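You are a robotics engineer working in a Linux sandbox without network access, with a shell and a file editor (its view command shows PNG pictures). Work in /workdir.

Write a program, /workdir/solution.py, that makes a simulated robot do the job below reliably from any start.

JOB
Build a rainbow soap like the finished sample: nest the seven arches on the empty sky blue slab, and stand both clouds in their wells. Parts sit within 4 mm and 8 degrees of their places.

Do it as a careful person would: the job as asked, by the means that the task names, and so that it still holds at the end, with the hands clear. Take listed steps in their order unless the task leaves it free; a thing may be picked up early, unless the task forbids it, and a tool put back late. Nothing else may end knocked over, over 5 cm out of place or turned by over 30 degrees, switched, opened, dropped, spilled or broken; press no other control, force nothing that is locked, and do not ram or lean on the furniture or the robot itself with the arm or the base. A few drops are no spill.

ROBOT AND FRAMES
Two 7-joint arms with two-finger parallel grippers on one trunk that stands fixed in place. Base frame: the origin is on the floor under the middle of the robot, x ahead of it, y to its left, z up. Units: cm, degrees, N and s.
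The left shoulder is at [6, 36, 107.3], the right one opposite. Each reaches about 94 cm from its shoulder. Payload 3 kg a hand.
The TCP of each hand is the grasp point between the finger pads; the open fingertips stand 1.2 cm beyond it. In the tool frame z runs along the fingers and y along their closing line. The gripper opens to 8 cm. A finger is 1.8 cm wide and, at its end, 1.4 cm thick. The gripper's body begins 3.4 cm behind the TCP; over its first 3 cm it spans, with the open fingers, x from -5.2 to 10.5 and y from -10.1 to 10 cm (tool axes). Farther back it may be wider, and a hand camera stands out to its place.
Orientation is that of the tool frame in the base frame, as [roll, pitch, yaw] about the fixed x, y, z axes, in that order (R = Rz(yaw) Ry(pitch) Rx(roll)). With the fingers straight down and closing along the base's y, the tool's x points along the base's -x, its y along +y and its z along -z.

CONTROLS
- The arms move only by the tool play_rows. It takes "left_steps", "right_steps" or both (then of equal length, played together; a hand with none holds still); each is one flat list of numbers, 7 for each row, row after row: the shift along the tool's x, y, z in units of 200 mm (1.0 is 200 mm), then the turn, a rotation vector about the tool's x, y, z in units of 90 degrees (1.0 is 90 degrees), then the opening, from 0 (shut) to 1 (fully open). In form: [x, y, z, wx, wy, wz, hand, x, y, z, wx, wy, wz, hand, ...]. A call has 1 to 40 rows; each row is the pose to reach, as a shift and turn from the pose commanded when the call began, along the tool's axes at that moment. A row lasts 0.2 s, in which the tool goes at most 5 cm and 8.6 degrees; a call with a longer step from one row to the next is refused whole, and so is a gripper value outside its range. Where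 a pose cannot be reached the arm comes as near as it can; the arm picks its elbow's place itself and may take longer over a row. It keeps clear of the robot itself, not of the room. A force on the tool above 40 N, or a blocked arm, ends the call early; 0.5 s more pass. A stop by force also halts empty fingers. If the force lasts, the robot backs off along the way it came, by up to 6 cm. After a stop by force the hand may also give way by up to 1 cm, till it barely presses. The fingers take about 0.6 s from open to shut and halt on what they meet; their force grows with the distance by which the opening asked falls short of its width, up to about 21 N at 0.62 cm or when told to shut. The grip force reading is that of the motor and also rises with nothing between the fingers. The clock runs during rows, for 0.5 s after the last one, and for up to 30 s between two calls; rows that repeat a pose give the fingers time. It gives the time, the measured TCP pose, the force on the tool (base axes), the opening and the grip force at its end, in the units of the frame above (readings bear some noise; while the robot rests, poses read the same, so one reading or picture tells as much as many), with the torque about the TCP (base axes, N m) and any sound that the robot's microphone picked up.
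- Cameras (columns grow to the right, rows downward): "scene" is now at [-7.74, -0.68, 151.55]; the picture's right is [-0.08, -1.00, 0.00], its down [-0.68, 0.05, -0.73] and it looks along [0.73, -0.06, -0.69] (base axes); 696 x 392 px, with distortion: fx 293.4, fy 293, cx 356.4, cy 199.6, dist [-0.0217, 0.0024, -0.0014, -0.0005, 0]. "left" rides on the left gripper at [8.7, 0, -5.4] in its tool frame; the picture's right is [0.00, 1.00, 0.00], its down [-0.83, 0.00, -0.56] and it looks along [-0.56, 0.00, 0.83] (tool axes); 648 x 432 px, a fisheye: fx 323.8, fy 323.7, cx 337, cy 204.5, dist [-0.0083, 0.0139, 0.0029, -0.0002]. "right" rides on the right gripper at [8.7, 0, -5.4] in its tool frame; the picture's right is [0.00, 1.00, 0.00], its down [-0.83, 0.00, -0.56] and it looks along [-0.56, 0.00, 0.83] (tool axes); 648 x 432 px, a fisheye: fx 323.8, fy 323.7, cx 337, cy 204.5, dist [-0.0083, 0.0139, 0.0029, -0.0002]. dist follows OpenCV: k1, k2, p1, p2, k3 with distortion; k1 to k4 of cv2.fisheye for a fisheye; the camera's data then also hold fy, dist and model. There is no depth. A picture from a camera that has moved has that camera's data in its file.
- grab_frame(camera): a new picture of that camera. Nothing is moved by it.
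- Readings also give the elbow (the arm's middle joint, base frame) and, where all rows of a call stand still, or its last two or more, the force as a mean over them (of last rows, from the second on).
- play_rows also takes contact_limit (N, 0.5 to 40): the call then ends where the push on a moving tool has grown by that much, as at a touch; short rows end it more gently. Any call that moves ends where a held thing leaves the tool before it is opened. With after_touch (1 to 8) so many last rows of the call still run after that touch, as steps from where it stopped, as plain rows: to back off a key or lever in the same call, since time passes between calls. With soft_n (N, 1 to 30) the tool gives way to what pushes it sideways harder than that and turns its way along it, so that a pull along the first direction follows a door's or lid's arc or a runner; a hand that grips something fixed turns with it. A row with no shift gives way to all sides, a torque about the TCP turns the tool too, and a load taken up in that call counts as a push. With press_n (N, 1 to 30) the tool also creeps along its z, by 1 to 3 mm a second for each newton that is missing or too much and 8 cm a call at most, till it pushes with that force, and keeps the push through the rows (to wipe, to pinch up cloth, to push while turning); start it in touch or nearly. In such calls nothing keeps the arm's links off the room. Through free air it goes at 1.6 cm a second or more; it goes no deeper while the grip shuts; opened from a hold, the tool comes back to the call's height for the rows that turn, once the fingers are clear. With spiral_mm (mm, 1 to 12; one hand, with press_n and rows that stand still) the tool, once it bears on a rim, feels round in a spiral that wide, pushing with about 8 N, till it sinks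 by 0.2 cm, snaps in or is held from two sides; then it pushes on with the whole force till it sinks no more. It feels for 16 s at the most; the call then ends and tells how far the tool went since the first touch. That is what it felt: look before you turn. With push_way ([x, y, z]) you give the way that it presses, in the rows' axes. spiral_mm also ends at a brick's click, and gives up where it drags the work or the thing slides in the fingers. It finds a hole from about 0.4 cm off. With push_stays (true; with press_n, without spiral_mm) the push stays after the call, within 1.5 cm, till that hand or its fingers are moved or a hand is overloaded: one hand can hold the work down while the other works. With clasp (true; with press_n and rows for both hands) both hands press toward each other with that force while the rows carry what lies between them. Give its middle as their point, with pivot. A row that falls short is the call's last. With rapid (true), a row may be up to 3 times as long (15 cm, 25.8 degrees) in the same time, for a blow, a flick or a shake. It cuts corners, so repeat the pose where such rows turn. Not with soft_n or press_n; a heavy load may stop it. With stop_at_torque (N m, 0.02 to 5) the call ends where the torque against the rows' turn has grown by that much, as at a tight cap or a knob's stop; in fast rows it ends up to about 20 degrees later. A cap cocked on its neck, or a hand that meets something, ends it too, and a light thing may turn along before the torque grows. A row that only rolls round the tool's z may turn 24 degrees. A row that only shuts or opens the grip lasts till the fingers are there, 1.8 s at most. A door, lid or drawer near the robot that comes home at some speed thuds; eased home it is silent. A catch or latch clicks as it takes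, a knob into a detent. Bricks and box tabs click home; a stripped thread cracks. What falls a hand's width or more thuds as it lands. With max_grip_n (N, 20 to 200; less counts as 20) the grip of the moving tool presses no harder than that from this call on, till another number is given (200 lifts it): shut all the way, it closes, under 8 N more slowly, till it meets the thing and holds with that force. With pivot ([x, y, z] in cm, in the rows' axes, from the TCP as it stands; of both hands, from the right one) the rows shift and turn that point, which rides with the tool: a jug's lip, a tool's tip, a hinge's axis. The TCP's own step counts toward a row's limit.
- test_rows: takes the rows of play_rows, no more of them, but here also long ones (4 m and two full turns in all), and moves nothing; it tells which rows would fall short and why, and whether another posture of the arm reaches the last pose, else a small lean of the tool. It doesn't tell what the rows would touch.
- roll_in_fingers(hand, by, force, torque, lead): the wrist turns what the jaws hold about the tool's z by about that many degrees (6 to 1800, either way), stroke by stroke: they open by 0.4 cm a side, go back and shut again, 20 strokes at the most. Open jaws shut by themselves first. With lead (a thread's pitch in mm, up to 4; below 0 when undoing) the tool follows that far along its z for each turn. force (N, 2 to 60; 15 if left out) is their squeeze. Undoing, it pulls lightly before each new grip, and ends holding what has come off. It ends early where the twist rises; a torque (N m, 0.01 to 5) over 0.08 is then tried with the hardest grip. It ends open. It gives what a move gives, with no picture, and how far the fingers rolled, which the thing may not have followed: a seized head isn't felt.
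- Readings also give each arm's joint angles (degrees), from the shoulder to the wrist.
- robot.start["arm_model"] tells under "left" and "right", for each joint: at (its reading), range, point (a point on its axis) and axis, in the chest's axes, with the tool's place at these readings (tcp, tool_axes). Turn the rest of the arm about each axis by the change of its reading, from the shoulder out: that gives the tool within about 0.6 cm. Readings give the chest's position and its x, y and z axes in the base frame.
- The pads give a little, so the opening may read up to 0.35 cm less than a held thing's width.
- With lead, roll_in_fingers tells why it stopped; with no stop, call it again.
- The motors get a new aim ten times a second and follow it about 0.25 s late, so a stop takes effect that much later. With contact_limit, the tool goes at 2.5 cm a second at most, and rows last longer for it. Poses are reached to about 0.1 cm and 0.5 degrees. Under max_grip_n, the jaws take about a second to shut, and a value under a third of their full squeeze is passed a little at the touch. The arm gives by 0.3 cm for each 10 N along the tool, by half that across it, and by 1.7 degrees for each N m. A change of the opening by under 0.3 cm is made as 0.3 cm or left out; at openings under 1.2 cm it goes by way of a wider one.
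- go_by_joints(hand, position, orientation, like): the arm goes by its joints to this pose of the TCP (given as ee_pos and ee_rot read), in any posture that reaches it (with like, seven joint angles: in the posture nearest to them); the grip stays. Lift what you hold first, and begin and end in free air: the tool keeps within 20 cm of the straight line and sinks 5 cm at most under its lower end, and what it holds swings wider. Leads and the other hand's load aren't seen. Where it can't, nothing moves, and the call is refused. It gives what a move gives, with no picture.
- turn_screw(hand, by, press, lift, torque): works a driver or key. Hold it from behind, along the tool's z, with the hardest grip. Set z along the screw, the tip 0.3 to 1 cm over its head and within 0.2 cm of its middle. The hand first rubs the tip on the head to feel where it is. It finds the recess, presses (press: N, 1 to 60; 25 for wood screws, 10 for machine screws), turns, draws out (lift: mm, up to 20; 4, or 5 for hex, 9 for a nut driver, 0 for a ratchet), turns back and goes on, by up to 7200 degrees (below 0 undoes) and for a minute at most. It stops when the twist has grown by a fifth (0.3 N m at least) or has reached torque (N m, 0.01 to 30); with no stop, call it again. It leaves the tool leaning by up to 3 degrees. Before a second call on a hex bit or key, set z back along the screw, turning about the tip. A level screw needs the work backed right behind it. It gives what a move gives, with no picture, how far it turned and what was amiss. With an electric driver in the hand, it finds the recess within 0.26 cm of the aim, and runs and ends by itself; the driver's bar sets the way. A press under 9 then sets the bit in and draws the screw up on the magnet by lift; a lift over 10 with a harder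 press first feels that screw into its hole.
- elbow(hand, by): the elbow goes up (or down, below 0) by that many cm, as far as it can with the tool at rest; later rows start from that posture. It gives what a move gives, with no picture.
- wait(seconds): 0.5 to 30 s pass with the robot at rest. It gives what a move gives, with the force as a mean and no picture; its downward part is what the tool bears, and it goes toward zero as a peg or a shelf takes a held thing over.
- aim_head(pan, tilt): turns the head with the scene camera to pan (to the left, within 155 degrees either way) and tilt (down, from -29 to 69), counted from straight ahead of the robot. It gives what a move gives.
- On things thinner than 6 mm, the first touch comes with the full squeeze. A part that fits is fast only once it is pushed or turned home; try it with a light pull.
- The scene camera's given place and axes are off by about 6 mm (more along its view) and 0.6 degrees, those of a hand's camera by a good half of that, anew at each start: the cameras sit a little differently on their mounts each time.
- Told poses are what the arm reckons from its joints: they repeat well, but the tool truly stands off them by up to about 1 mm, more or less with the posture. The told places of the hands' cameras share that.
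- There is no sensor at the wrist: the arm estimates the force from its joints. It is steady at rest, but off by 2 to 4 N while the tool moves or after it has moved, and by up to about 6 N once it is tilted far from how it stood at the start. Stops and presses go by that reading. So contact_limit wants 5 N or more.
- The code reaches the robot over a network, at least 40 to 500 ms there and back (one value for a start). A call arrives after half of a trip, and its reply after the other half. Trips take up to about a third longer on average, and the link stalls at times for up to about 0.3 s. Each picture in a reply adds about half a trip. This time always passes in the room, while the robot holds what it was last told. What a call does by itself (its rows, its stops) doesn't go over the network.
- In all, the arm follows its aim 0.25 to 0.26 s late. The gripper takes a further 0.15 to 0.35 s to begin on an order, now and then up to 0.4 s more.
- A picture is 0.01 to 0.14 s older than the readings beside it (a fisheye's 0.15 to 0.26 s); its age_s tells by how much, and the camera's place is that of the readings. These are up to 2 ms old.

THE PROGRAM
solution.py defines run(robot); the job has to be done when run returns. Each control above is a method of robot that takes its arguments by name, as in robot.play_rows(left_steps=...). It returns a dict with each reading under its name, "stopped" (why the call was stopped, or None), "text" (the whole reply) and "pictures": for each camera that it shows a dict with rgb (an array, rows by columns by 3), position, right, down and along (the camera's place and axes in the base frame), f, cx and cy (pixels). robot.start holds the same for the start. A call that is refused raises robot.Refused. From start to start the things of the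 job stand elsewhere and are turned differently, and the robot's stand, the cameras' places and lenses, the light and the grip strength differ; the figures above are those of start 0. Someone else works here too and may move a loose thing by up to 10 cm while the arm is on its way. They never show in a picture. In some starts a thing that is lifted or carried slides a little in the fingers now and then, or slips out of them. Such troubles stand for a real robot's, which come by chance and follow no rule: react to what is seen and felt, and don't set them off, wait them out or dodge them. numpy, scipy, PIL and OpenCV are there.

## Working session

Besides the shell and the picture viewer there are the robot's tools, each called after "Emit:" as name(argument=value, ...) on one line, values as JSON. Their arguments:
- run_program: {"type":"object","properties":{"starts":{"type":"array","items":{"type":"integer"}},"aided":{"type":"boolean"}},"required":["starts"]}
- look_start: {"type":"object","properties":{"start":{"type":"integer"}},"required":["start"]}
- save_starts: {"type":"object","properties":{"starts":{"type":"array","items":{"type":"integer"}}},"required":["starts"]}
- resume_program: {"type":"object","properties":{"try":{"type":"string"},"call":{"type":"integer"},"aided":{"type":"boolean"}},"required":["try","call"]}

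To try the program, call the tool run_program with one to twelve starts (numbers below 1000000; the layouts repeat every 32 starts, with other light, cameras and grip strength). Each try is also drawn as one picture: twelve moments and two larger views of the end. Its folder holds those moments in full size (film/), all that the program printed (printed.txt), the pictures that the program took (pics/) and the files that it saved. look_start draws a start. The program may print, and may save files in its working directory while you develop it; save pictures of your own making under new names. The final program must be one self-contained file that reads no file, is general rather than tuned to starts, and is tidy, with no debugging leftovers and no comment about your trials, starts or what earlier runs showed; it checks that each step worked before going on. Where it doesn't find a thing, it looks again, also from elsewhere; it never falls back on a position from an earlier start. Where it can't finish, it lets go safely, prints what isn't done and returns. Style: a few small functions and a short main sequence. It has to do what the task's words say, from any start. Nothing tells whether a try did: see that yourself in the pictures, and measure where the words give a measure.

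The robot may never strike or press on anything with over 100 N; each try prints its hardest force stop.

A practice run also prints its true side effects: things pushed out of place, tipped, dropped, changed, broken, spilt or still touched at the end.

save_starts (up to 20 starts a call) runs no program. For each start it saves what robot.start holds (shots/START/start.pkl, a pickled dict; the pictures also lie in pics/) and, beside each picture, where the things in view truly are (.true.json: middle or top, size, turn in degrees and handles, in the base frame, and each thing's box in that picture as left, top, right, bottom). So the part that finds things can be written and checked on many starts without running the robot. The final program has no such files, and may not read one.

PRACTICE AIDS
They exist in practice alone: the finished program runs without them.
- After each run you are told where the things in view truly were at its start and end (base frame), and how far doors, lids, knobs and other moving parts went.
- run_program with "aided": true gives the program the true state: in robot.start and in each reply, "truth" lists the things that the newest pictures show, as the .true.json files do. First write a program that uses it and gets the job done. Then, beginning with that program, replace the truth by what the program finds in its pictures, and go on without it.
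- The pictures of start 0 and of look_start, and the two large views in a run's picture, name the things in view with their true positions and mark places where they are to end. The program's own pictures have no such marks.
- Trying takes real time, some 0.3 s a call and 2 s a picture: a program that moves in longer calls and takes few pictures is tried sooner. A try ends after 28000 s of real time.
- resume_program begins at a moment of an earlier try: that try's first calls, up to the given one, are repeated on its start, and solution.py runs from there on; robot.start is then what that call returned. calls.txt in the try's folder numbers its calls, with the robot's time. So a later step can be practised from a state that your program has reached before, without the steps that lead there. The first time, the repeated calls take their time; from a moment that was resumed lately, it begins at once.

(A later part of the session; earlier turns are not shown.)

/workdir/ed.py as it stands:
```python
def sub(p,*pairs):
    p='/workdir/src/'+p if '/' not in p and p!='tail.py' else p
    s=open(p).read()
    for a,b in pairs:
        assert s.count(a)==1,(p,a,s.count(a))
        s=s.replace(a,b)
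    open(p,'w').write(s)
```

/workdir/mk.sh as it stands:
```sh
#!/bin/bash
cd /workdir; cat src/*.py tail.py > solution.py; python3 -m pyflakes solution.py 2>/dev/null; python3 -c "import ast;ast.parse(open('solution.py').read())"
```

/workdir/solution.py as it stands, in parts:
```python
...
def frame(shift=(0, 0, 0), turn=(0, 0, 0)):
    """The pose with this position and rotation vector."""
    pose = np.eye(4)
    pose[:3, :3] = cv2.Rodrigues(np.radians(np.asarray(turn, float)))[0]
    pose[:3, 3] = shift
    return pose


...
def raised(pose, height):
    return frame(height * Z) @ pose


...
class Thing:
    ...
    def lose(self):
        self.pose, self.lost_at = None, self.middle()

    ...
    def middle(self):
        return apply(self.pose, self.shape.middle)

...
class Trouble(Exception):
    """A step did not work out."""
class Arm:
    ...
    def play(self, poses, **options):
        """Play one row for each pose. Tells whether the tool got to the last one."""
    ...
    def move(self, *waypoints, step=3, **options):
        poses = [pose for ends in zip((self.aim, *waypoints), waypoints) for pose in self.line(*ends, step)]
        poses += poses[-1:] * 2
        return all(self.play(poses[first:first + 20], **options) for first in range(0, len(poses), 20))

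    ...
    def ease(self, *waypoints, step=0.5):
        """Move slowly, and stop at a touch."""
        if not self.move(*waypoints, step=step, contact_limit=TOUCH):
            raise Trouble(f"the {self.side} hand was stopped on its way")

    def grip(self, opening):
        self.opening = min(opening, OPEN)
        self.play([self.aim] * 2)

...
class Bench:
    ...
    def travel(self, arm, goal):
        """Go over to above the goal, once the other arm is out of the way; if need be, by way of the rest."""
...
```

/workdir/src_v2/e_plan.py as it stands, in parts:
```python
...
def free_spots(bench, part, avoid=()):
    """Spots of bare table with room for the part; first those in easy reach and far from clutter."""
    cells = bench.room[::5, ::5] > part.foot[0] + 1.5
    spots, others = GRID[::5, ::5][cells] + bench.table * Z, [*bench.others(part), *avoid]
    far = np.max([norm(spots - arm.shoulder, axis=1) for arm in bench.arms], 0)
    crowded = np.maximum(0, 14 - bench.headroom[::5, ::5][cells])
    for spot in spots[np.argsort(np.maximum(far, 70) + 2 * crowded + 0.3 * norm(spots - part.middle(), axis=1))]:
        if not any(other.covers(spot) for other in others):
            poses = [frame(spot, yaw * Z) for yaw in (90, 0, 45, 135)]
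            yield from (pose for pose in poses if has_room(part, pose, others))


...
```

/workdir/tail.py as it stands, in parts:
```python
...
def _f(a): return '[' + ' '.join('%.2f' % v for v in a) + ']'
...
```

```bash
cd /workdir; cut -c1-190 runs/036_start40/log.txt
```

```text
  685 search cloud q0.99 [63.07 -22.11 76.05] 90.4 err [-0.03 -0.01 -0.02] 0.4 tilt 0 [0.76, 0.76]
  750 seek cloud q0.96 [56.02 -14.64 78.45] 159.2 err [-0.06 0.02 0.04] 0.2 tilt 147 (0.86,) v7
  770 review slab q0.93 [73.20 -12.25 76.05] 179.4 err [-0.10 0.05 0.05] 0.4 tilt 0 v10
  770 verify red arch q0.94 [73.19 -13.39 77.31] 179.6 err [-0.01 0.11 -0.11] 0.6 tilt 0 [0.00 -0.05 -0.13 -0.02 0.00 0.24] v9
  770 routes cloud q0.00 []
  770 shift cloud q0.00 [55.67 -6.00 76.75] 90.0 err [1.60 8.40 -0.55] -69.0 tilt 147 (3.24, 'right', 40)
  777 locate cloud q1.00 [56.04 -14.65 78.45] 159.5 err [-0.04 0.00 0.04] 0.5 tilt 147 v12
  781 locate cloud q1.00 [56.05 -14.63 78.45] 159.5 err [-0.03 0.02 0.04] 0.5 tilt 147 v13
  787 taken cloud q0.00 [56.06 -14.63 78.45] 159.4 err [-0.02 0.02 0.04] 0.4 tilt 147 ('right', 4.05)
  796 load cloud q0.17 [56.08 -6.29 85.58] 86.6 err [-0.32 0.20 -0.07] 0.6 tilt 114 [0.27 -0.00 -0.03 -0.03 0.22 -0.05] v14
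  807 routes cloud q0.00 []
  807 shift cloud q0.00 [57.00 -6.00 76.05] 90.0 err [-0.60 0.40 -7.72] 4.0 tilt 114 (1.26, 'right', 42)
  814 locate cloud q1.00 [56.12 -6.19 76.75] -91.7 err [-0.06 0.07 0.05] 0.3 tilt 90 v15
  820 locate cloud q1.00 [56.12 -6.16 76.75] -91.9 err [-0.06 0.10 0.05] 0.1 tilt 90 v16
  824 taken cloud q0.00 [56.12 -6.19 76.75] -92.2 err [-0.06 0.06 0.05] -0.2 tilt 90 ('right', 3.93)
  836 load cloud q0.42 [57.01 -6.03 83.92] 90.0 err [-0.08 0.08 0.01] -0.0 tilt 12 [0.02 -0.00 0.01 -1.07 0.00 -0.10] v17
  847 routes cloud q2.00 [(1.83, 'right', 8), (2.29, 'right', 15)]
  859 locate cloud q0.99 [56.85 -6.04 76.05] -90.0 err [-0.15 0.06 -0.02] -0.0 tilt 0 v18
  863 locate cloud q0.98 [56.89 -6.06 76.05] -89.8 err [-0.11 0.04 -0.02] 0.2 tilt 0 v19
  868 taken cloud q0.00 [56.89 -6.13 76.05] -90.1 err [-0.11 -0.03 -0.02] -0.1 tilt 0 ('right', 3.93)
  870 ##    STOP stopped in row 5 (right hand): the held thing left the tool; the commanded  [-1.30 1.90 0.60]
  870 ## Trouble: the cloud slipped out of the fingers
  940 seek cloud q0.98 [54.28 0.75 78.45] -63.8 err [-0.00 -0.10 0.04] 0.2 tilt 147 (0.79,) v27
  964 review slab q0.94 [73.19 -12.26 76.05] 179.5 err [-0.11 0.04 0.05] 0.5 tilt 0 v30
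  964 verify red arch q0.90 [73.18 -13.39 77.28] 179.6 err [-0.02 0.10 -0.14] 0.6 tilt 0 [0.00 -0.06 -0.16 -0.21 0.00 0.12] v29
  964 routes cloud q0.00 []
  964 shift cloud q0.00 [55.67 -6.00 76.75] 90.0 err [2.40 -6.20 -0.55] -26.0 tilt 147 (3.01, 'left', 40)
  979 locate cloud q1.00 [54.30 0.78 78.45] 116.3 err [0.02 -0.07 0.04] 0.3 tilt 147 v32
  982 locate cloud q0.99 [54.30 0.81 78.45] 116.1 err [0.02 -0.04 0.04] 0.1 tilt 147 v33
  988 taken cloud q0.00 [54.30 0.80 78.45] 116.0 err [0.02 -0.05 0.04] 0.0 tilt 147 ('left', 4.07)
  994 load cloud q0.11 [56.41 -5.54 85.65] 93.6 err [0.10 0.05 0.08] 2.6 tilt 114 [-0.12 0.00 0.12 0.66 -0.57 -1.14] v34
 1005 routes cloud q0.00 []
 1005 shift cloud q0.00 [57.00 -6.00 76.05] 90.0 err [-0.50 -0.30 -7.62] -1.0 tilt 114 (3.42, 'left', 62)
 1018 locate cloud q1.00 [56.01 -5.91 76.75] 89.5 err [-0.07 -0.02 0.05] 0.5 tilt 90 v35
 1023 locate cloud q0.93 [55.91 -5.90 76.75] 89.6 err [-0.16 -0.01 0.05] 0.6 tilt 90 v36
 1027 taken cloud q0.00 [55.91 -5.91 76.75] 89.3 err [-0.17 -0.02 0.05] 0.3 tilt 90 ('left', 3.93)
 1034 load cloud q0.79 [57.24 -5.97 83.14] 89.9 err [0.16 0.03 -0.85] -0.1 tilt 12 [-0.55 -0.00 0.68 -2.53 0.04 -0.04] v37
 1045 routes cloud q2.00 [(1.83, 'right', 8), (2.28, 'right', 15)]
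 1060 locate cloud q0.96 [56.75 -5.83 76.05] -89.1 err [-0.15 0.07 -0.02] -0.1 tilt 0 v38
 1064 locate cloud q0.94 [56.75 -5.83 76.05] -89.5 err [-0.15 0.07 -0.02] -0.5 tilt 0 v39
 1070 taken cloud q0.00 [56.75 -5.90 76.05] -89.7 err [-0.15 0.01 -0.02] -0.7 tilt 0 ('right', 3.91)
 1075 load cloud q0.96 [76.90 -10.04 83.76] -0.8 err [-0.00 0.17 -0.02] 0.2 tilt 0 [-0.10 -0.00 0.05 -0.78 0.13 -0.07] v40
 1075 locate slab q0.85 [73.20 -12.25 76.05] 179.4 err [-0.10 0.05 0.05] 0.4 tilt 0 v40
 1080 load cloud q1.00 [76.92 -9.82 79.62] -0.8 err [-0.08 0.20 -0.05] 0.2 tilt 0 [0.00 0.00 0.00 -0.88 0.14 -0.08] v41
 1080 locate slab q0.94 [73.19 -12.23 76.05] 179.5 err [-0.11 0.07 0.05] 0.5 tilt 0 v41
 1090 seated cloud q0.00 [76.79 -9.95 77.41] -0.7 [-0.02 0.00 0.01 0.07 -0.00 0.24]
 1094 locate slab q0.99 [73.04 -12.18 76.05] -179.7 err [-0.06 0.12 0.05] 0.3 tilt 0 v42
 1094 verify cloud q1.00 [76.80 -10.03 77.40] 179.2 err [0.00 0.07 0.02] 0.2 tilt 0 [-0.07 0.03 -0.04 -0.28 0.00 -1.08] v42
 1094 routes cloud q4.00 [(1.6, 'right', 8), (1.74, 'right', 15)]
 1100 locate cloud q0.98 [62.98 -22.00 76.05] -89.9 err [-0.12 0.10 -0.02] 0.1 tilt 0 v43
 1105 locate cloud q0.95 [62.98 -21.99 76.05] -90.2 err [-0.12 0.11 -0.02] -0.2 tilt 0 v44
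 1110 taken cloud q0.00 [62.98 -22.00 76.05] -90.1 err [-0.12 0.10 -0.02] -0.1 tilt 0 ('right', 3.93)
 1114 load cloud q0.71 [69.31 -9.98 83.70] 0.4 err [-0.09 0.13 -0.07] -0.6 tilt 0 [-0.07 -0.00 0.08 -0.30 -0.08 0.17] v45
 1114 locate slab q0.88 [73.05 -12.18 76.05] -179.6 err [-0.05 0.12 0.05] 0.4 tilt 0 v45
 1119 load cloud q1.00 [69.32 -9.81 79.67] 0.3 err [-0.09 0.10 -0.00] 0.3 tilt 0 [0.03 -0.00 -0.02 -0.44 -0.09 0.09] v46
 1119 locate slab q0.93 [73.08 -12.19 76.05] -179.7 err [-0.02 0.11 0.05] 0.3 tilt 0 v46
 1129 seated cloud q0.00 [69.22 -9.97 77.41] 0.4 [0.05 0.02 0.02 0.01 -0.10 -0.07]
 1132 locate slab q0.96 [72.88 -12.06 76.05] -179.4 err [-0.12 0.14 0.05] -0.4 tilt 0 v47
 1132 verify cloud q0.95 [69.16 -9.96 77.38] -178.4 err [-0.12 0.14 0.00] 0.6 tilt 0 [0.00 0.04 -0.06 0.02 -1.09 0.93] v47
 1150 review slab q0.94 [72.91 -12.06 76.05] -179.5 err [-0.09 0.14 0.05] -0.5 tilt 0 v49
 1150 verify red arch q0.91 [72.90 -13.21 77.31] -179.3 err [-0.00 0.09 -0.11] 0.7 tilt 0 [0.02 -0.05 -0.13 -0.00 0.00 0.14] v48
 1150 verify cloud q0.86 [76.64 -9.88 77.37] 179.6 err [-0.06 0.11 -0.01] -0.4 tilt 0 [-0.05 0.03 -0.07 -0.40 0.17 -0.96] v48
 1150 verify cloud q0.94 [69.24 -9.97 77.36] -179.1 err [-0.07 0.12 -0.02] -0.1 tilt 0 [-0.04 0.04 -0.08 -0.41 0.33 0.36] v48
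 1157 ## cpu 139 elbow 112.8 [13, -31, -17, 145, -9, 66, 2, -15, -31, 8, 145, 5, 65, -10]
```

```bash
cd /workdir; ./mk.sh
```

```text
(no output)
```

Emit:
run_program(starts=[42,43,44,46,47,48,49,50,51,53], aided=true)

```text
start 42: the program ran to its end; ended at 622 s after 295 calls; force stops 0; side effects: none; picture: runs/037_start42/film.png
truly, at the start (base frame, cm): sky blue soap slab middle [73.9, -10.5, 77.1], turned -101.0 degrees; purple soap arch middle [65.5, -13.1, 76.7], turned 7.0 degrees; blue soap arch middle [66.1, 2.2, 77.0], turned -95.0 degrees; teal soap arch middle [65.9, -26.1, 77.4], turned -158.0 degrees; green soap arch middle [58.8, 1.7, 77.7], turned -85.0 degrees; yellow soap arch middle [58.6, -28.2, 78.0], turned -79.0 degrees; orange soap arch middle [57.4, -11.1, 78.4], turned -55.0 degrees; red soap arch middle [57.8, 14.7, 78.7], turned -92.0 degrees; soap cloud middle [72.8, 22.5, 77.3], turned 35.0 degrees; soap cloud middle [74.1, -21.3, 77.3], turned -16.0 degrees; sample sign middle [64.3, 15.2, 77.1], turned -111.0 degrees; finished rainbow soap middle [74.2, 9.5, 79.4], turned -90.0 degrees; soap base cube middle [83.9, -21.0, 77.8], turned 5.0 degrees; soap base cube middle [85.0, -16.1, 77.8], turned -28.0 degrees; soap base cube middle [87.9, -20.3, 77.8], turned 33.0 degrees; soap cube tub middle [89.5, -18.0, 78.2], turned 3.0 degrees
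truly, at the end (base frame, cm): sky blue soap slab middle [72.6, -10.3, 77.1], turned -100.0 degrees; purple soap arch middle [73.8, -10.5, 78.1], turned 80.0 degrees; blue soap arch middle [73.8, -10.4, 78.4], turned -100.0 degrees; teal soap arch middle [73.8, -10.5, 78.8], turned -100.0 degrees; green soap arch middle [73.8, -10.4, 79.1], turned -100.0 degrees; yellow soap arch middle [73.8, -10.4, 79.4], turned -100.0 degrees; orange soap arch middle [73.8, -10.5, 79.8], turned -100.0 degrees; red soap arch middle [73.8, -10.5, 80.1], turned -100.0 degrees; soap cloud middle [69.8, -13.5, 78.7], turned 80.0 degrees; soap cloud middle [71.2, -6.3, 78.7], turned -100.0 degrees
144    STOP stopped in row 13 (right hand): the held thing left the tool; the commanded [1.90 -1.70 1.20]
144 Trouble: the teal arch slipped out of the fingers.
256 Trouble: the green arch is not where it was.
474    STOP stopped in row 4 (left hand): the held thing left the tool; the commanded p [-1.70 1.60 0.30]
474 Trouble: the cloud slipped out of the fingers.
622 cpu 138 elbow 111.4 [4, -31, -9, 145, -5, 65, -2, -12, -30, 5, 145, 3, 65, -8]

start 43: the program ran to its end; ended at 370 s after 182 calls; force stops 0; side effects: none; picture: runs/037_start43/film.png
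truly, at the start (base frame, cm): sky blue soap slab middle [75.3, -2.1, 77.1], turned -88.0 degrees; purple soap arch middle [76.3, -13.3, 76.7], turned -9.0 degrees; blue soap arch middle [65.1, 13.9, 77.0], turned -104.0 degrees; teal soap arch middle [66.0, -18.8, 77.4], turned -88.0 degrees; green soap arch middle [57.7, 4.3, 77.7], turned -83.0 degrees; yellow soap arch middle [57.9, -10.7, 78.0], turned 169.0 degrees; orange soap arch middle [62.5, -3.7, 78.4], turned -11.0 degrees; red soap arch middle [59.3, 25.2, 78.7], turned -68.0 degrees; soap cloud middle [63.2, 5.6, 77.3], turned -109.0 degrees; soap cloud middle [58.9, 15.8, 77.3], turned 95.0 degrees; sample sign middle [68.0, 21.5, 77.1], turned -90.0 degrees; finished rainbow soap middle [75.0, 15.4, 79.4], turned -88.0 degrees; soap base cube middle [83.9, -11.0, 77.8], turned 5.0 degrees
truly, at the end (base frame, cm): sky blue soap slab middle [74.0, -1.9, 77.1], turned -87.0 degrees; purple soap arch middle [75.2, -1.8, 78.1], turned -87.0 degrees; blue soap arch middle [75.2, -1.8, 78.4], turned -87.0 degrees; teal soap arch middle [75.3, -1.8, 78.8], turned -87.0 degrees; green soap arch middle [75.2, -1.8, 79.1], turned -87.0 degrees; yellow soap arch middle [75.3, -1.8, 79.4], turned -87.0 degrees; orange soap arch middle [75.3, -1.9, 79.8], turned 93.0 degrees; red soap arch middle [75.3, -1.9, 80.1], turned -87.0 degrees; soap cloud middle [71.7, 1.7, 78.7], turned -87.0 degrees; soap cloud middle [72.1, -5.7, 78.7], turned 93.0 degrees; sample sign middle [68.0, 21.5, 77.1], turned -90.0 degrees
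370 cpu 51 elbow 112.72 [16, -32, -20, 145, -12, 66, 4, -10, -30, 4, 145, 2, 65, -8]

start 44: the program ran to its end; ended at 659 s after 277 calls; force stops 0; side effects: none; picture: runs/037_start44/film.png
truly, at the start (base frame, cm): sky blue soap slab middle [73.2, -7.4, 77.1], turned -83.0 degrees; purple soap arch middle [74.4, -20.4, 76.7], turned -102.0 degrees; blue soap arch middle [62.9, 1.1, 77.0], turned -152.0 degrees; teal soap arch middle [70.1, -29.0, 77.4], turned -103.0 degrees; green soap arch middle [56.3, -2.8, 77.7], turned 94.0 degrees; yellow soap arch middle [58.3, -26.6, 78.0], turned -97.0 degrees; orange soap arch middle [58.4, -15.3, 78.4], turned -50.0 degrees; red soap arch middle [60.0, 11.2, 78.7], turned -51.0 degrees; soap cloud middle [64.9, -6.5, 77.3], turned -89.0 degrees; soap cloud middle [67.1, -19.6, 77.3], turned -13.0 degrees; sample sign middle [68.0, 11.5, 77.1], turned -90.0 degrees; finished rainbow soap middle [74.2, 9.5, 79.4], turned -90.0 degrees; pouring jug middle [92.5, 27.0, 83.2], turned -155.0 degrees; spoon middle [90.5, 13.0, 76.9], turned 12.0 degrees; soap base cube middle [83.9, -21.0, 77.8], turned 5.0 degrees
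truly, at the end (base frame, cm): sky blue soap slab middle [71.6, -7.8, 77.1], turned -82.0 degrees; purple soap arch middle [72.9, -7.6, 78.1], turned -82.0 degrees; blue soap arch middle [72.8, -7.7, 78.4], turned -83.0 degrees; teal soap arch middle [72.9, -7.6, 78.8], turned -82.0 degrees; green soap arch middle [72.9, -7.6, 79.1], turned 98.0 degrees; yellow soap arch middle [72.9, -7.6, 79.4], turned -82.0 degrees; orange soap arch middle [72.9, -7.6, 79.8], turned -82.0 degrees; red soap arch middle [72.9, -7.7, 80.1], turned -82.0 degrees; soap cloud middle [69.1, -4.4, 78.7], turned -83.0 degrees; soap cloud middle [69.9, -11.7, 78.7], turned -82.0 degrees
196    STOP stopped in row 4 (right hand): the held thing left the tool; the commanded  [1.20 -1.20 0.00]
196 Trouble: the green arch slipped out of the fingers.
320    STOP stopped in row 11 (right hand): the held thing left the tool; the commanded [2.80 0.10 2.30]
320 Trouble: the yellow arch slipped out of the fingers.
388 Trouble: the yellow arch does not sit in its seat.
659 cpu 87 elbow 118.4 [9, -32, -14, 146, -8, 66, 1, 7, -31, -12, 145, -7, 65, 0]

start 46: the program ran to its end; ended at 404 s after 178 calls; force stops 0; side effects: none; picture: runs/037_start46/film.png
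truly, at the start (base frame, cm): sky blue soap slab middle [75.3, -11.0, 77.1], turned -87.0 degrees; purple soap arch middle [77.6, -23.8, 76.7], turned -180.0 degrees; blue soap arch middle [64.6, 1.9, 77.0], turned 21.0 degrees; teal soap arch middle [70.3, -26.8, 77.4], turned -172.0 degrees; green soap arch middle [58.1, -0.1, 77.7], turned -87.0 degrees; yellow soap arch middle [60.5, -26.9, 78.0], turned -64.0 degrees; orange soap arch middle [58.1, -11.4, 78.4], turned -91.0 degrees; red soap arch middle [57.1, 12.6, 78.7], turned 83.0 degrees; soap cloud middle [65.2, -5.9, 77.3], turned -126.0 degrees; soap cloud middle [63.0, -13.4, 77.3], turned -68.0 degrees; sample sign middle [65.8, 14.3, 77.1], turned -109.0 degrees; finished rainbow soap middle [74.9, 10.1, 79.4], turned -90.0 degrees; soap base cube middle [83.9, -21.0, 77.8], turned 5.0 degrees; soap base cube middle [85.0, -16.1, 77.8], turned -28.0 degrees; pouring jug middle [92.5, 27.0, 83.2], turned -155.0 degrees; soap base cube middle [87.9, -20.3, 77.8], turned 33.0 degrees
truly, at the end (base frame, cm): sky blue soap slab middle [74.0, -11.2, 77.1], turned -86.0 degrees; purple soap arch middle [75.2, -11.1, 78.1], turned -86.0 degrees; blue soap arch middle [75.2, -11.1, 78.4], turned 94.0 degrees; teal soap arch middle [75.2, -11.1, 78.8], turned -86.0 degrees; green soap arch middle [75.2, -11.1, 79.1], turned -87.0 degrees; yellow soap arch middle [75.2, -11.1, 79.4], turned -87.0 degrees; orange soap arch middle [75.2, -11.1, 79.8], turned -87.0 degrees; red soap arch middle [75.2, -11.1, 80.1], turned 94.0 degrees; soap cloud middle [72.1, -15.0, 78.7], turned -86.0 degrees; soap cloud middle [71.7, -7.6, 78.7], turned -86.0 degrees
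404 cpu 51 elbow 114.8 [3, -31, -8, 145, -5, 65, -2, -19, -31, 12, 145, 6, 65, -12]

start 47: the program ran to its end; ended at 474 s after 193 calls; force stops 0; side effects: none; picture: runs/037_start47/film.png
truly, at the start (base frame, cm): sky blue soap slab middle [70.2, 0.7, 77.1], turned -93.0 degrees; purple soap arch middle [71.1, -9.9, 76.7], turned 143.0 degrees; blue soap arch middle [55.9, 14.3, 77.0], turned -6.0 degrees; teal soap arch middle [70.6, -17.9, 77.4], turned 101.0 degrees; green soap arch middle [53.3, 7.0, 77.7], turned -107.0 degrees; yellow soap arch middle [60.5, -16.5, 78.0], turned -68.0 degrees; orange soap arch middle [54.0, -4.4, 78.4], turned -93.0 degrees; red soap arch middle [62.8, 30.3, 78.7], turned -3.0 degrees; soap cloud middle [59.3, 5.1, 77.3], turned 97.0 degrees; soap cloud middle [62.2, -0.7, 77.3], turned 74.0 degrees; sample sign middle [62.7, 13.7, 77.1], turned -86.0 degrees; finished rainbow soap middle [69.9, 18.1, 79.4], turned -94.0 degrees; soap base cube middle [78.9, -11.0, 77.8], turned 5.0 degrees; soap base cube middle [80.0, -6.1, 77.8], turned -28.0 degrees; soap base cube middle [82.9, -10.3, 77.8], turned 33.0 degrees; soap cube tub middle [84.5, -8.0, 78.2], turned 3.0 degrees
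truly, at the end (base frame, cm): sky blue soap slab middle [68.7, 0.4, 77.1], turned -93.0 degrees; purple soap arch middle [70.0, 0.4, 78.1], turned 87.0 degrees; blue soap arch middle [70.0, 0.4, 78.4], turned -93.0 degrees; teal soap arch middle [70.0, 0.4, 78.8], turned 87.0 degrees; green soap arch middle [70.0, 0.3, 79.1], turned -93.0 degrees; yellow soap arch middle [70.0, 0.3, 79.4], turned -93.0 degrees; orange soap arch middle [70.0, 0.4, 79.8], turned -93.0 degrees; red soap arch middle [70.0, 0.4, 80.1], turned -93.0 degrees; soap cloud middle [66.8, 4.2, 78.7], turned 87.0 degrees; soap cloud middle [66.4, -3.1, 78.7], turned 87.0 degrees
474 cpu 51 elbow 117.5 [36, -38, -36, 144, -23, 70, 14, 18, -33, -22, 145, -12, 66, 5]

start 48: the program ran to its end; ended at 383 s after 179 calls; force stops 0; side effects: none; picture: runs/037_start48/film.png
truly, at the start (base frame, cm): sky blue soap slab middle [74.6, -3.0, 77.1], turned -87.0 degrees; purple soap arch middle [72.4, -17.2, 76.7], turned 110.0 degrees; blue soap arch middle [66.9, 6.2, 77.0], turned -98.0 degrees; teal soap arch middle [75.4, -22.8, 77.4], turned 3.0 degrees; green soap arch middle [60.1, 7.1, 77.7], turned -90.0 degrees; yellow soap arch middle [58.9, -23.1, 78.0], turned -158.0 degrees; orange soap arch middle [58.4, -7.1, 78.4], turned -76.0 degrees; red soap arch middle [59.9, 20.8, 78.7], turned -81.0 degrees; soap cloud middle [65.3, -1.5, 77.3], turned -93.0 degrees; soap cloud middle [64.3, -8.9, 77.3], turned -83.0 degrees; sample sign middle [67.0, 19.8, 77.1], turned -97.0 degrees; finished rainbow soap middle [74.2, 14.5, 79.4], turned -90.0 degrees; soap base cube middle [83.9, -16.0, 77.8], turned 5.0 degrees; pouring jug middle [92.5, 32.0, 83.2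], turned -155.0 degrees; soap base cube middle [85.0, -11.1, 77.8], turned -28.0 degrees; spoon middle [90.5, 18.0, 76.9], turned 12.0 degrees
truly, at the end (base frame, cm): sky blue soap slab middle [73.4, -3.0, 77.1], turned -87.0 degrees; purple soap arch middle [74.6, -3.0, 78.1], turned 93.0 degrees; blue soap arch middle [74.6, -3.0, 78.4], turned -87.0 degrees; teal soap arch middle [74.6, -3.0, 78.8], turned 93.0 degrees; green soap arch middle [74.6, -3.0, 79.1], turned -87.0 degrees; yellow soap arch middle [74.6, -3.0, 79.4], turned -87.0 degrees; orange soap arch middle [74.6, -2.9, 79.8], turned -87.0 degrees; red soap arch middle [74.6, -2.9, 80.1], turned -87.0 degrees; soap cloud middle [71.5, -6.8, 78.7], turned -87.0 degrees; soap cloud middle [71.1, 0.6, 78.7], turned -87.0 degrees; sample sign middle [67.0, 19.8, 77.1], turned -97.0 degrees
383 cpu 52 elbow 113.8 [4, -31, -9, 145, -5, 65, -2, -19, -31, 12, 146, 7, 65, -12]

start 49: the program ran to its end; ended at 505 s after 217 calls; force stops 0; side effects: none; picture: runs/037_start49/film.png
truly, at the start (base frame, cm): sky blue soap slab middle [69.1, -7.3, 77.1], turned -93.0 degrees; purple soap arch middle [50.7, -17.7, 76.7], turned 118.0 degrees; blue soap arch middle [60.2, 1.2, 77.0], turned -78.0 degrees; teal soap arch middle [70.6, -26.0, 77.4], turned 147.0 degrees; green soap arch middle [51.6, 4.6, 77.7], turned -91.0 degrees; yellow soap arch middle [58.8, -28.4, 78.0], turned -156.0 degrees; orange soap arch middle [52.8, -8.1, 78.4], turned -92.0 degrees; red soap arch middle [61.4, 26.4, 78.7], turned 41.0 degrees; soap cloud middle [62.2, -4.9, 77.3], turned -97.0 degrees; soap cloud middle [57.9, -16.4, 77.3], turned -75.0 degrees; finished rainbow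 soap middle [70.3, 11.8, 79.4], turned -87.0 degrees; sample sign middle [59.0, 11.3, 77.1], turned -92.0 degrees; soap base cube middle [78.9, -21.0, 77.8], turned 5.0 degrees; soap base cube middle [80.0, -16.1, 77.8], turned -28.0 degrees; pouring jug middle [87.5, 27.0, 83.2], turned -155.0 degrees; soap base cube middle [82.9, -20.3, 77.8], turned 33.0 degrees
truly, at the end (base frame, cm): sky blue soap slab middle [67.9, -7.3, 77.1], turned -93.0 degrees; purple soap arch middle [69.1, -7.3, 78.1], turned 87.0 degrees; blue soap arch middle [69.1, -7.3, 78.4], turned -93.0 degrees; teal soap arch middle [69.1, -7.2, 78.8], turned -93.0 degrees; green soap arch middle [69.1, -7.3, 79.1], turned -93.0 degrees; yellow soap arch middle [69.1, -7.3, 79.4], turned -93.0 degrees; orange soap arch middle [69.1, -7.3, 79.8], turned -93.0 degrees; red soap arch middle [69.1, -7.4, 80.1], turned 87.0 degrees; soap cloud middle [65.6, -10.9, 78.7], turned -93.0 degrees; soap cloud middle [65.9, -3.6, 78.7], turned -93.0 degrees
192    STOP stopped in row 6 (right hand): the held thing left the tool; the commanded  [-0.40 -0.70 -2.10]
192 Trouble: the green arch slipped out of the fingers.
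505 cpu 65 elbow 117.6 [18, -33, -21, 145, -13, 66, 5, -14, -31, 7, 145, 4, 65, -10]

start 50: the program ran to its end; ended at 432 s after 191 calls; force stops 0; side effects: none; picture: runs/037_start50/film.png
truly, at the start (base frame, cm): sky blue soap slab middle [74.9, -15.8, 77.1], turned -93.0 degrees; purple soap arch middle [64.9, -15.5, 76.7], turned 86.0 degrees; blue soap arch middle [63.2, -8.5, 77.0], turned -69.0 degrees; teal soap arch middle [66.2, -24.1, 77.4], turned -74.0 degrees; green soap arch middle [58.7, 1.9, 77.7], turned 63.0 degrees; yellow soap arch middle [59.1, -29.4, 78.0], turned -75.0 degrees; orange soap arch middle [59.0, -18.0, 78.4], turned -91.0 degrees; red soap arch middle [62.6, 18.5, 78.7], turned 141.0 degrees; soap cloud middle [54.0, -21.2, 77.3], turned -97.0 degrees; soap cloud middle [71.7, -33.8, 77.3], turned -168.0 degrees; sample sign middle [65.9, 6.8, 77.1], turned -95.0 degrees; finished rainbow soap middle [74.2, 4.5, 79.4], turned -90.0 degrees
truly, at the end (base frame, cm): sky blue soap slab middle [74.0, -16.4, 77.1], turned -90.0 degrees; purple soap arch middle [75.2, -16.4, 78.1], turned 90.0 degrees; blue soap arch middle [75.1, -16.4, 78.4], turned -90.0 degrees; teal soap arch middle [75.2, -16.5, 78.8], turned -90.0 degrees; green soap arch middle [75.2, -16.4, 79.1], turned 90.0 degrees; yellow soap arch middle [75.2, -16.4, 79.4], turned -91.0 degrees; orange soap arch middle [75.2, -16.4, 79.8], turned -90.0 degrees; red soap arch middle [75.2, -16.4, 80.1], turned 90.0 degrees; soap cloud middle [71.8, -12.7, 78.7], turned 89.0 degrees; soap cloud middle [71.8, -20.1, 78.7], turned 90.0 degrees
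432 cpu 52 elbow 113.2 [22, -34, -25, 145, -15, 67, 7, 4, -31, -9, 145, -5, 65, -2]

start 51: the program ran to its end; ended at 371 s after 178 calls; force stops 0; side effects: none; picture: runs/037_start51/film.png
truly, at the start (base frame, cm): sky blue soap slab middle [74.9, -7.7, 77.1], turned -86.0 degrees; purple soap arch middle [73.8, -26.4, 76.7], turned 150.0 degrees; blue soap arch middle [65.7, -22.0, 77.0], turned -131.0 degrees; teal soap arch middle [66.3, -13.7, 77.4], turned -105.0 degrees; green soap arch middle [60.1, -0.7, 77.7], turned -90.0 degrees; yellow soap arch middle [57.0, -23.8, 78.0], turned 100.0 degrees; orange soap arch middle [58.7, -11.8, 78.4], turned -89.0 degrees; red soap arch middle [60.6, 11.6, 78.7], turned -122.0 degrees; soap cloud middle [67.9, -5.0, 77.3], turned -85.0 degrees; soap cloud middle [74.0, -19.1, 77.3], turned -22.0 degrees; sample sign middle [68.0, 11.5, 77.1], turned -90.0 degrees; finished rainbow soap middle [74.2, 9.5, 79.4], turned -90.0 degrees
truly, at the end (base frame, cm): sky blue soap slab middle [73.4, -8.0, 77.1], turned -86.0 degrees; purple soap arch middle [74.6, -8.0, 78.1], turned 95.0 degrees; blue soap arch middle [74.6, -8.0, 78.4], turned -86.0 degrees; teal soap arch middle [74.6, -8.0, 78.8], turned -86.0 degrees; green soap arch middle [74.7, -8.0, 79.1], turned -86.0 degrees; yellow soap arch middle [74.7, -7.9, 79.4], turned 94.0 degrees; orange soap arch middle [74.7, -7.9, 79.8], turned -86.0 degrees; red soap arch middle [74.6, -8.0, 80.1], turned -86.0 degrees; soap cloud middle [71.1, -4.5, 78.7], turned -86.0 degrees; soap cloud middle [71.6, -11.8, 78.7], turned -86.0 degrees
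371 cpu 51 elbow 116.8 [16, -33, -20, 145, -12, 66, 4, 6, -31, -11, 145, -6, 65, -1]

start 53: the program ran to its end; ended at 564 s after 250 calls; force stops 0; side effects: none; picture: runs/037_start53/film.png
truly, at the start (base frame, cm): sky blue soap slab middle [84.3, -1.6, 77.1], turned -88.0 degrees; purple soap arch middle [79.7, -21.9, 76.7], turned 52.0 degrees; blue soap arch middle [76.4, 1.3, 77.0], turned -71.0 degrees; teal soap arch middle [79.8, -13.7, 77.4], turned -112.0 degrees; green soap arch middle [71.1, 14.7, 77.7], turned -161.0 degrees; yellow soap arch middle [68.0, -21.6, 78.0], turned -86.0 degrees; orange soap arch middle [67.5, -2.9, 78.4], turned -115.0 degrees; red soap arch middle [71.2, 27.2, 78.7], turned 64.0 degrees; soap cloud middle [72.9, -20.8, 77.3], turned 73.0 degrees; soap cloud middle [73.6, -10.7, 77.3], turned 97.0 degrees; sample sign middle [78.0, 16.5, 77.1], turned -90.0 degrees
truly, at the end (base frame, cm): sky blue soap slab middle [75.8, -4.9, 77.1], turned -86.0 degrees; purple soap arch middle [76.9, -4.8, 78.1], turned 94.0 degrees; blue soap arch middle [77.0, -4.8, 78.4], turned 94.0 degrees; teal soap arch middle [77.0, -4.7, 78.8], turned -86.0 degrees; green soap arch middle [77.0, -4.7, 79.1], turned -86.0 degrees; yellow soap arch middle [77.0, -4.6, 79.4], turned -86.0 degrees; orange soap arch middle [77.0, -4.7, 79.8], turned -86.0 degrees; red soap arch middle [76.9, -4.7, 80.1], turned 94.0 degrees; soap cloud middle [73.9, -8.7, 78.7], turned 94.0 degrees; soap cloud middle [73.4, -1.4, 78.7], turned 94.0 degrees
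564 cpu 56 elbow 108.12 [0, -31, -6, 146, -3, 65, -3, -10, -31, 4, 146, 2, 65, -8]
```

```bash
cd /workdir; ls runs/037_start44; awk '$1>=305 && $1<=520' runs/037_start44/log.txt | cut -c1-180
```

```text
calls.txt
film
film.png
log.pkl
log.txt
pics
printed.txt
solution.py
  305 taken yellow arch q0.00 [58.30 -26.56 76.03] 83.8 err [-0.01 0.04 0.05] 0.8 tilt 0 ('right', 3.36)
  309 load yellow arch q0.92 [73.63 -7.25 83.17] 97.1 err [-0.08 0.05 -0.01] 0.1 tilt 1 [-0.12 0.00 0.55 -0.06 0.00 0.00] v44
  309 locate slab q0.92 [72.51 -7.49 76.03] -82.9 err [-0.09 0.01 0.03] 0.1 tilt 0 v44
  314 load yellow arch q0.88 [73.67 -7.43 79.58] 97.2 err [-0.04 0.07 0.00] 0.2 tilt 1 [0.02 0.00 -0.01 -0.00 -0.00 0.05] v45
  314 locate slab q0.99 [72.54 -7.51 76.03] -82.8 err [-0.06 -0.01 0.03] 0.2 tilt 0 v45
  320 ##    STOP stopped in row 11 (right hand): the held thing left the tool; the commanded [2.80 0.10 2.30]
  320 ## Trouble: the yellow arch slipped out of the fingers.
  361 seek yellow arch q0.82 [73.83 -7.49 77.52] 97.1 err [-0.05 0.02 -0.06] 0.1 tilt 5 (0.84,) v53
  388 review slab q0.95 [72.56 -7.50 76.03] -82.9 err [-0.04 0.00 0.03] 0.1 tilt 0 v56
  388 verify yellow arch q0.88 [73.81 -7.49 77.57] -82.8 err [-0.06 -0.01 -0.02] 0.2 tilt 5 [0.14 0.05 0.14 4.73 0.04 0.10] v55
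  388 ## Trouble: the yellow arch does not sit in its seat.
  399 shift yellow arch q0.00 [59.00 -4.00 76.03] 90.0 err [-14.70 3.50 -1.55] -7.0 tilt 5 (0.73, 'right', 0)
  411 locate yellow arch q0.94 [73.78 -7.44 77.57] 97.5 err [-0.09 0.04 -0.02] 0.5 tilt 5 v60
  411 share sample q0.69 (0.87,) v60
  414 locate yellow arch q0.90 [73.78 -7.45 77.57] 97.4 err [-0.08 0.03 -0.02] 0.4 tilt 5 v61
  419 taken yellow arch q0.00 [73.75 -7.45 77.56] 97.3 err [-0.11 0.02 -0.02] 0.3 tilt 5 ('right', 3.34)
  423 load yellow arch q0.90 [58.98 -4.07 83.85] 90.1 err [-0.03 0.04 0.07] 0.1 tilt 1 [0.04 -0.00 -0.02 -0.44 0.00 0.18] v62
  448 review slab q0.97 [72.57 -7.49 76.03] -82.9 err [-0.03 0.01 0.03] 0.1 tilt 0 v64
  448 verify green arch q0.85 [73.82 -7.44 77.38] -83.2 err [-0.00 0.06 -0.03] -0.2 tilt 0 [0.10 0.05 -0.04 0.78 0.01 -0.37] v63
  448 routes yellow arch q11.00 [(1.06, 'right', 0), (1.25, 'right', 8)]
  455 locate yellow arch q0.96 [59.00 -4.03 76.03] 89.7 err [-0.00 0.07 0.05] -0.3 tilt 0 v66
  458 locate yellow arch q0.95 [59.01 -4.05 76.03] 89.8 err [0.01 0.05 0.05] -0.2 tilt 0 v67
  463 taken yellow arch q0.00 [59.01 -4.05 76.03] 89.8 err [0.01 0.05 0.05] -0.2 tilt 0 ('right', 3.36)
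  466 load yellow arch q0.92 [73.78 -7.44 83.40] 96.9 err [-0.02 0.08 0.02] -0.1 tilt 3 [0.09 -0.00 0.41 0.16 0.00 -0.18] v68
  466 locate slab q0.97 [72.55 -7.49 76.03] -82.8 err [-0.05 0.01 0.03] 0.2 tilt 0 v68
  470 load yellow arch q0.90 [73.74 -7.43 79.70] 97.1 err [-0.06 0.09 0.02] 0.1 tilt 3 [0.02 0.00 -0.02 -0.04 -0.00 -0.05] v69
  470 locate slab q0.99 [72.53 -7.47 76.03] -82.8 err [-0.07 0.03 0.03] 0.2 tilt 0 v69
  478 seated yellow arch q0.00 [73.57 -7.41 77.48] 97.3 [0.06 0.04 -0.09 0.09 -0.00 -0.09]
  481 locate slab q0.99 [72.32 -7.52 76.03] -82.5 err [0.02 0.08 0.03] -0.5 tilt 0 v70
  481 verify yellow arch q0.95 [73.57 -7.35 77.40] -82.8 err [-0.03 0.15 0.02] 0.2 tilt 0 [0.00 0.08 -0.03 0.08 0.00 -0.34] v70
  481 routes orange arch q15.00 [(1.05, 'right', 0), (1.25, 'right', 8)]
  487 locate orange arch q1.00 [58.40 -15.29 76.03] 130.5 err [-0.00 0.01 -0.02] 0.5 tilt 0 v71
  490 locate orange arch q1.00 [58.39 -15.30 76.03] 130.5 err [-0.01 -0.00 -0.02] 0.5 tilt 0 v72
  495 taken orange arch q0.00 [58.36 -15.33 76.03] 130.6 err [-0.04 -0.03 -0.02] 0.6 tilt 0 ('right', 3.34)
  498 load orange arch q0.95 [73.51 -7.39 83.82] 97.7 err [0.00 0.03 -0.03] -0.3 tilt 1 [-0.02 0.00 0.01 -0.01 -0.00 0.01] v73
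  498 locate slab q0.96 [72.35 -7.54 76.03] -82.5 err [0.05 0.06 0.03] -0.5 tilt 0 v73
  502 load orange arch q0.97 [73.52 -7.33 79.65] 97.6 err [0.03 0.07 -0.00] -0.4 tilt 0 [0.00 0.00 -0.01 0.02 0.00 -0.05] v74
  502 locate slab q0.93 [72.33 -7.52 76.03] -82.5 err [0.03 0.08 0.03] -0.5 tilt 0 v74
  509 seated orange arch q0.00 [73.33 -7.31 77.43] 97.7 [-0.04 0.03 -0.02 -0.30 -0.30 -0.15]
  513 locate slab q0.95 [72.09 -7.60 76.03] -82.3 err [-0.01 -0.00 0.03] -0.3 tilt 0 v75
  513 verify orange arch q0.98 [73.33 -7.32 77.37] -82.4 err [-0.08 0.08 -0.08] -0.4 tilt 0 [-0.11 0.08 -0.06 0.20 0.00 -0.13] v75
  513 routes red arch q17.00 [(1.08, 'right', 0), (1.27, 'right', 8)]
  519 locate red arch q0.99 [60.00 11.17 76.03] 128.7 err [0.00 -0.03 0.01] -0.3 tilt 0 v76
```

```bash
cd /workdir; cat exp_drop.py mkdrop.sh; grep -h -B1 "slipped out" runs/03[3-7]*/log.txt | grep STOP | awk '{print $7}' | sort -n | uniq -c | tr '\n' ' '; grep -h "^ *[0-9]* seek" runs/03[3-7]*/log.txt | awk '{for(i=1;i<=NF;i++) if($i=="tilt") t=$(i+1); q=($3=="cloud")?$4:$5; if (substr(q,2)+0>0.75) print $3, t}' | sort | uniq -c
```

```text
# ================= development only: deliberate drops
import random as _random
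_D = dict(n=0)
_play = Arm.play
def _play2(arm, poses, **options):
    if 'rng' not in _D: _D['rng'] = _random.Random(int(abs(arm.first_view.rgb.sum())) + SEED)
    rng = _D['rng']
    if arm.load and not options and len(poses) > 5 and _D['n'] < MAXD and rng.random() < PD:
        k = rng.randrange(3, len(poses)); part = arm.load
        rows = [np.r_[offset(arm.aim, pose) / (20, 20, 20, 90, 90, 90), min(1, (arm.hold.width + 1.2) / OPEN) if i >= k - 1 else 0] for i, pose in enumerate(poses[:k] + poses[k - 1:k] * 4)]
        arm.load = None; _D['n'] += 1
        arm.read(arm.robot.play_rows(**{arm.side + '_steps': np.ravel(rows).tolist()})); arm.aim = poses[k - 1]; arm.opening = arm.hold.width + 1.2
        part.lose()
        raise Trouble(f'DROP {part.name} at {_f((arm.pose @ arm.held)[:3, 3])}')
    return _play(arm, poses, **options)
Arm.play = _play2
#!/bin/bash
cd /workdir; (cat src/*.py tail.py; echo "PD, MAXD, SEED = $1, $2, $3"; cat exp_drop.py) > solution.py
      1 3       5 4       6 5       2 6       1 7       1 8       1 10       1 11       1 13       1 16       4 blue 0
     10 cloud 0
     14 cloud 147
      4 green 0
      2 orange 0
      1 orange 90
      4 purple 0
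      1 red 0
      4 teal 0
      1 teal 7
      1 yellow 5
```

```bash
cd /workdir; python3 - <<'EOF'
from ed import sub
sub('e_plan.py',
('''first those in easy reach and far from clutter."""''','''first those in easy reach, far from clutter and edge."""'''),
("""    crowded = np.maximum(0, 14 - bench.headroom[::5, ::5][cells])
    for spot in spots[np.argsort(np.maximum(far, 70) + 2 * crowded + 0.3 * norm(spots - part.middle(), axis=1))]:
""","""    cramped = (2 * np.maximum(0, 14 - bench.headroom) + 1.5 * np.maximum(0, 11 - bench.room))[::5, ::5][cells]
    for spot in spots[np.argsort(np.maximum(far, 70) + cramped + 0.3 * norm(spots - part.middle(), axis=1))]:
"""))
EOF
cat > exp_drop2.py <<'EOF'

# ================= development only: deliberate drops over the slab
import random as _random
_D = dict(n=0)
_seat = seat
def seat(bench, arm, facing):
    if 'rng' not in _D: _D['rng'] = _random.Random(int(abs(arm.first_view.rgb.sum())) + SEED)
    rng, part = _D['rng'], arm.load
    if _D['n'] < MAXD and rng.random() < PD * (1 if part.radius else 1.7):
        _D['n'] += 1
        high = rng.random() < 0.6
        r = 3.5 if high else 0.5
        at = frame((rng.uniform(-r, r), rng.uniform(-r, r), 6.3 if high else rng.uniform(1.5, 2.5)))
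        tool = bench.slab.pose @ part.seat @ at @ facing @ inv(arm.held)
        bench.travel(arm, tool); arm.ease(tool)
        arm.load = None; arm.grip(arm.hold.width + 1.5); arm.play([arm.aim] * 3); arm.move(raised(arm.aim, 4), step=1); part.lose()
        raise Trouble(f'DROP {part.name} at {_f(at[:3, 3])}')
    return _seat(bench, arm, facing)
EOF
cat > mkdrop2.sh <<'EOF'
#!/bin/bash
cd /workdir; (cat src/*.py tail.py; echo "PD, MAXD, SEED = $1, $2, $3"; cat exp_drop2.py) > solution.py
EOF
chmod +x mkdrop2.sh; ./mkdrop2.sh 0.35 4 1
```

```text
(no output)
```

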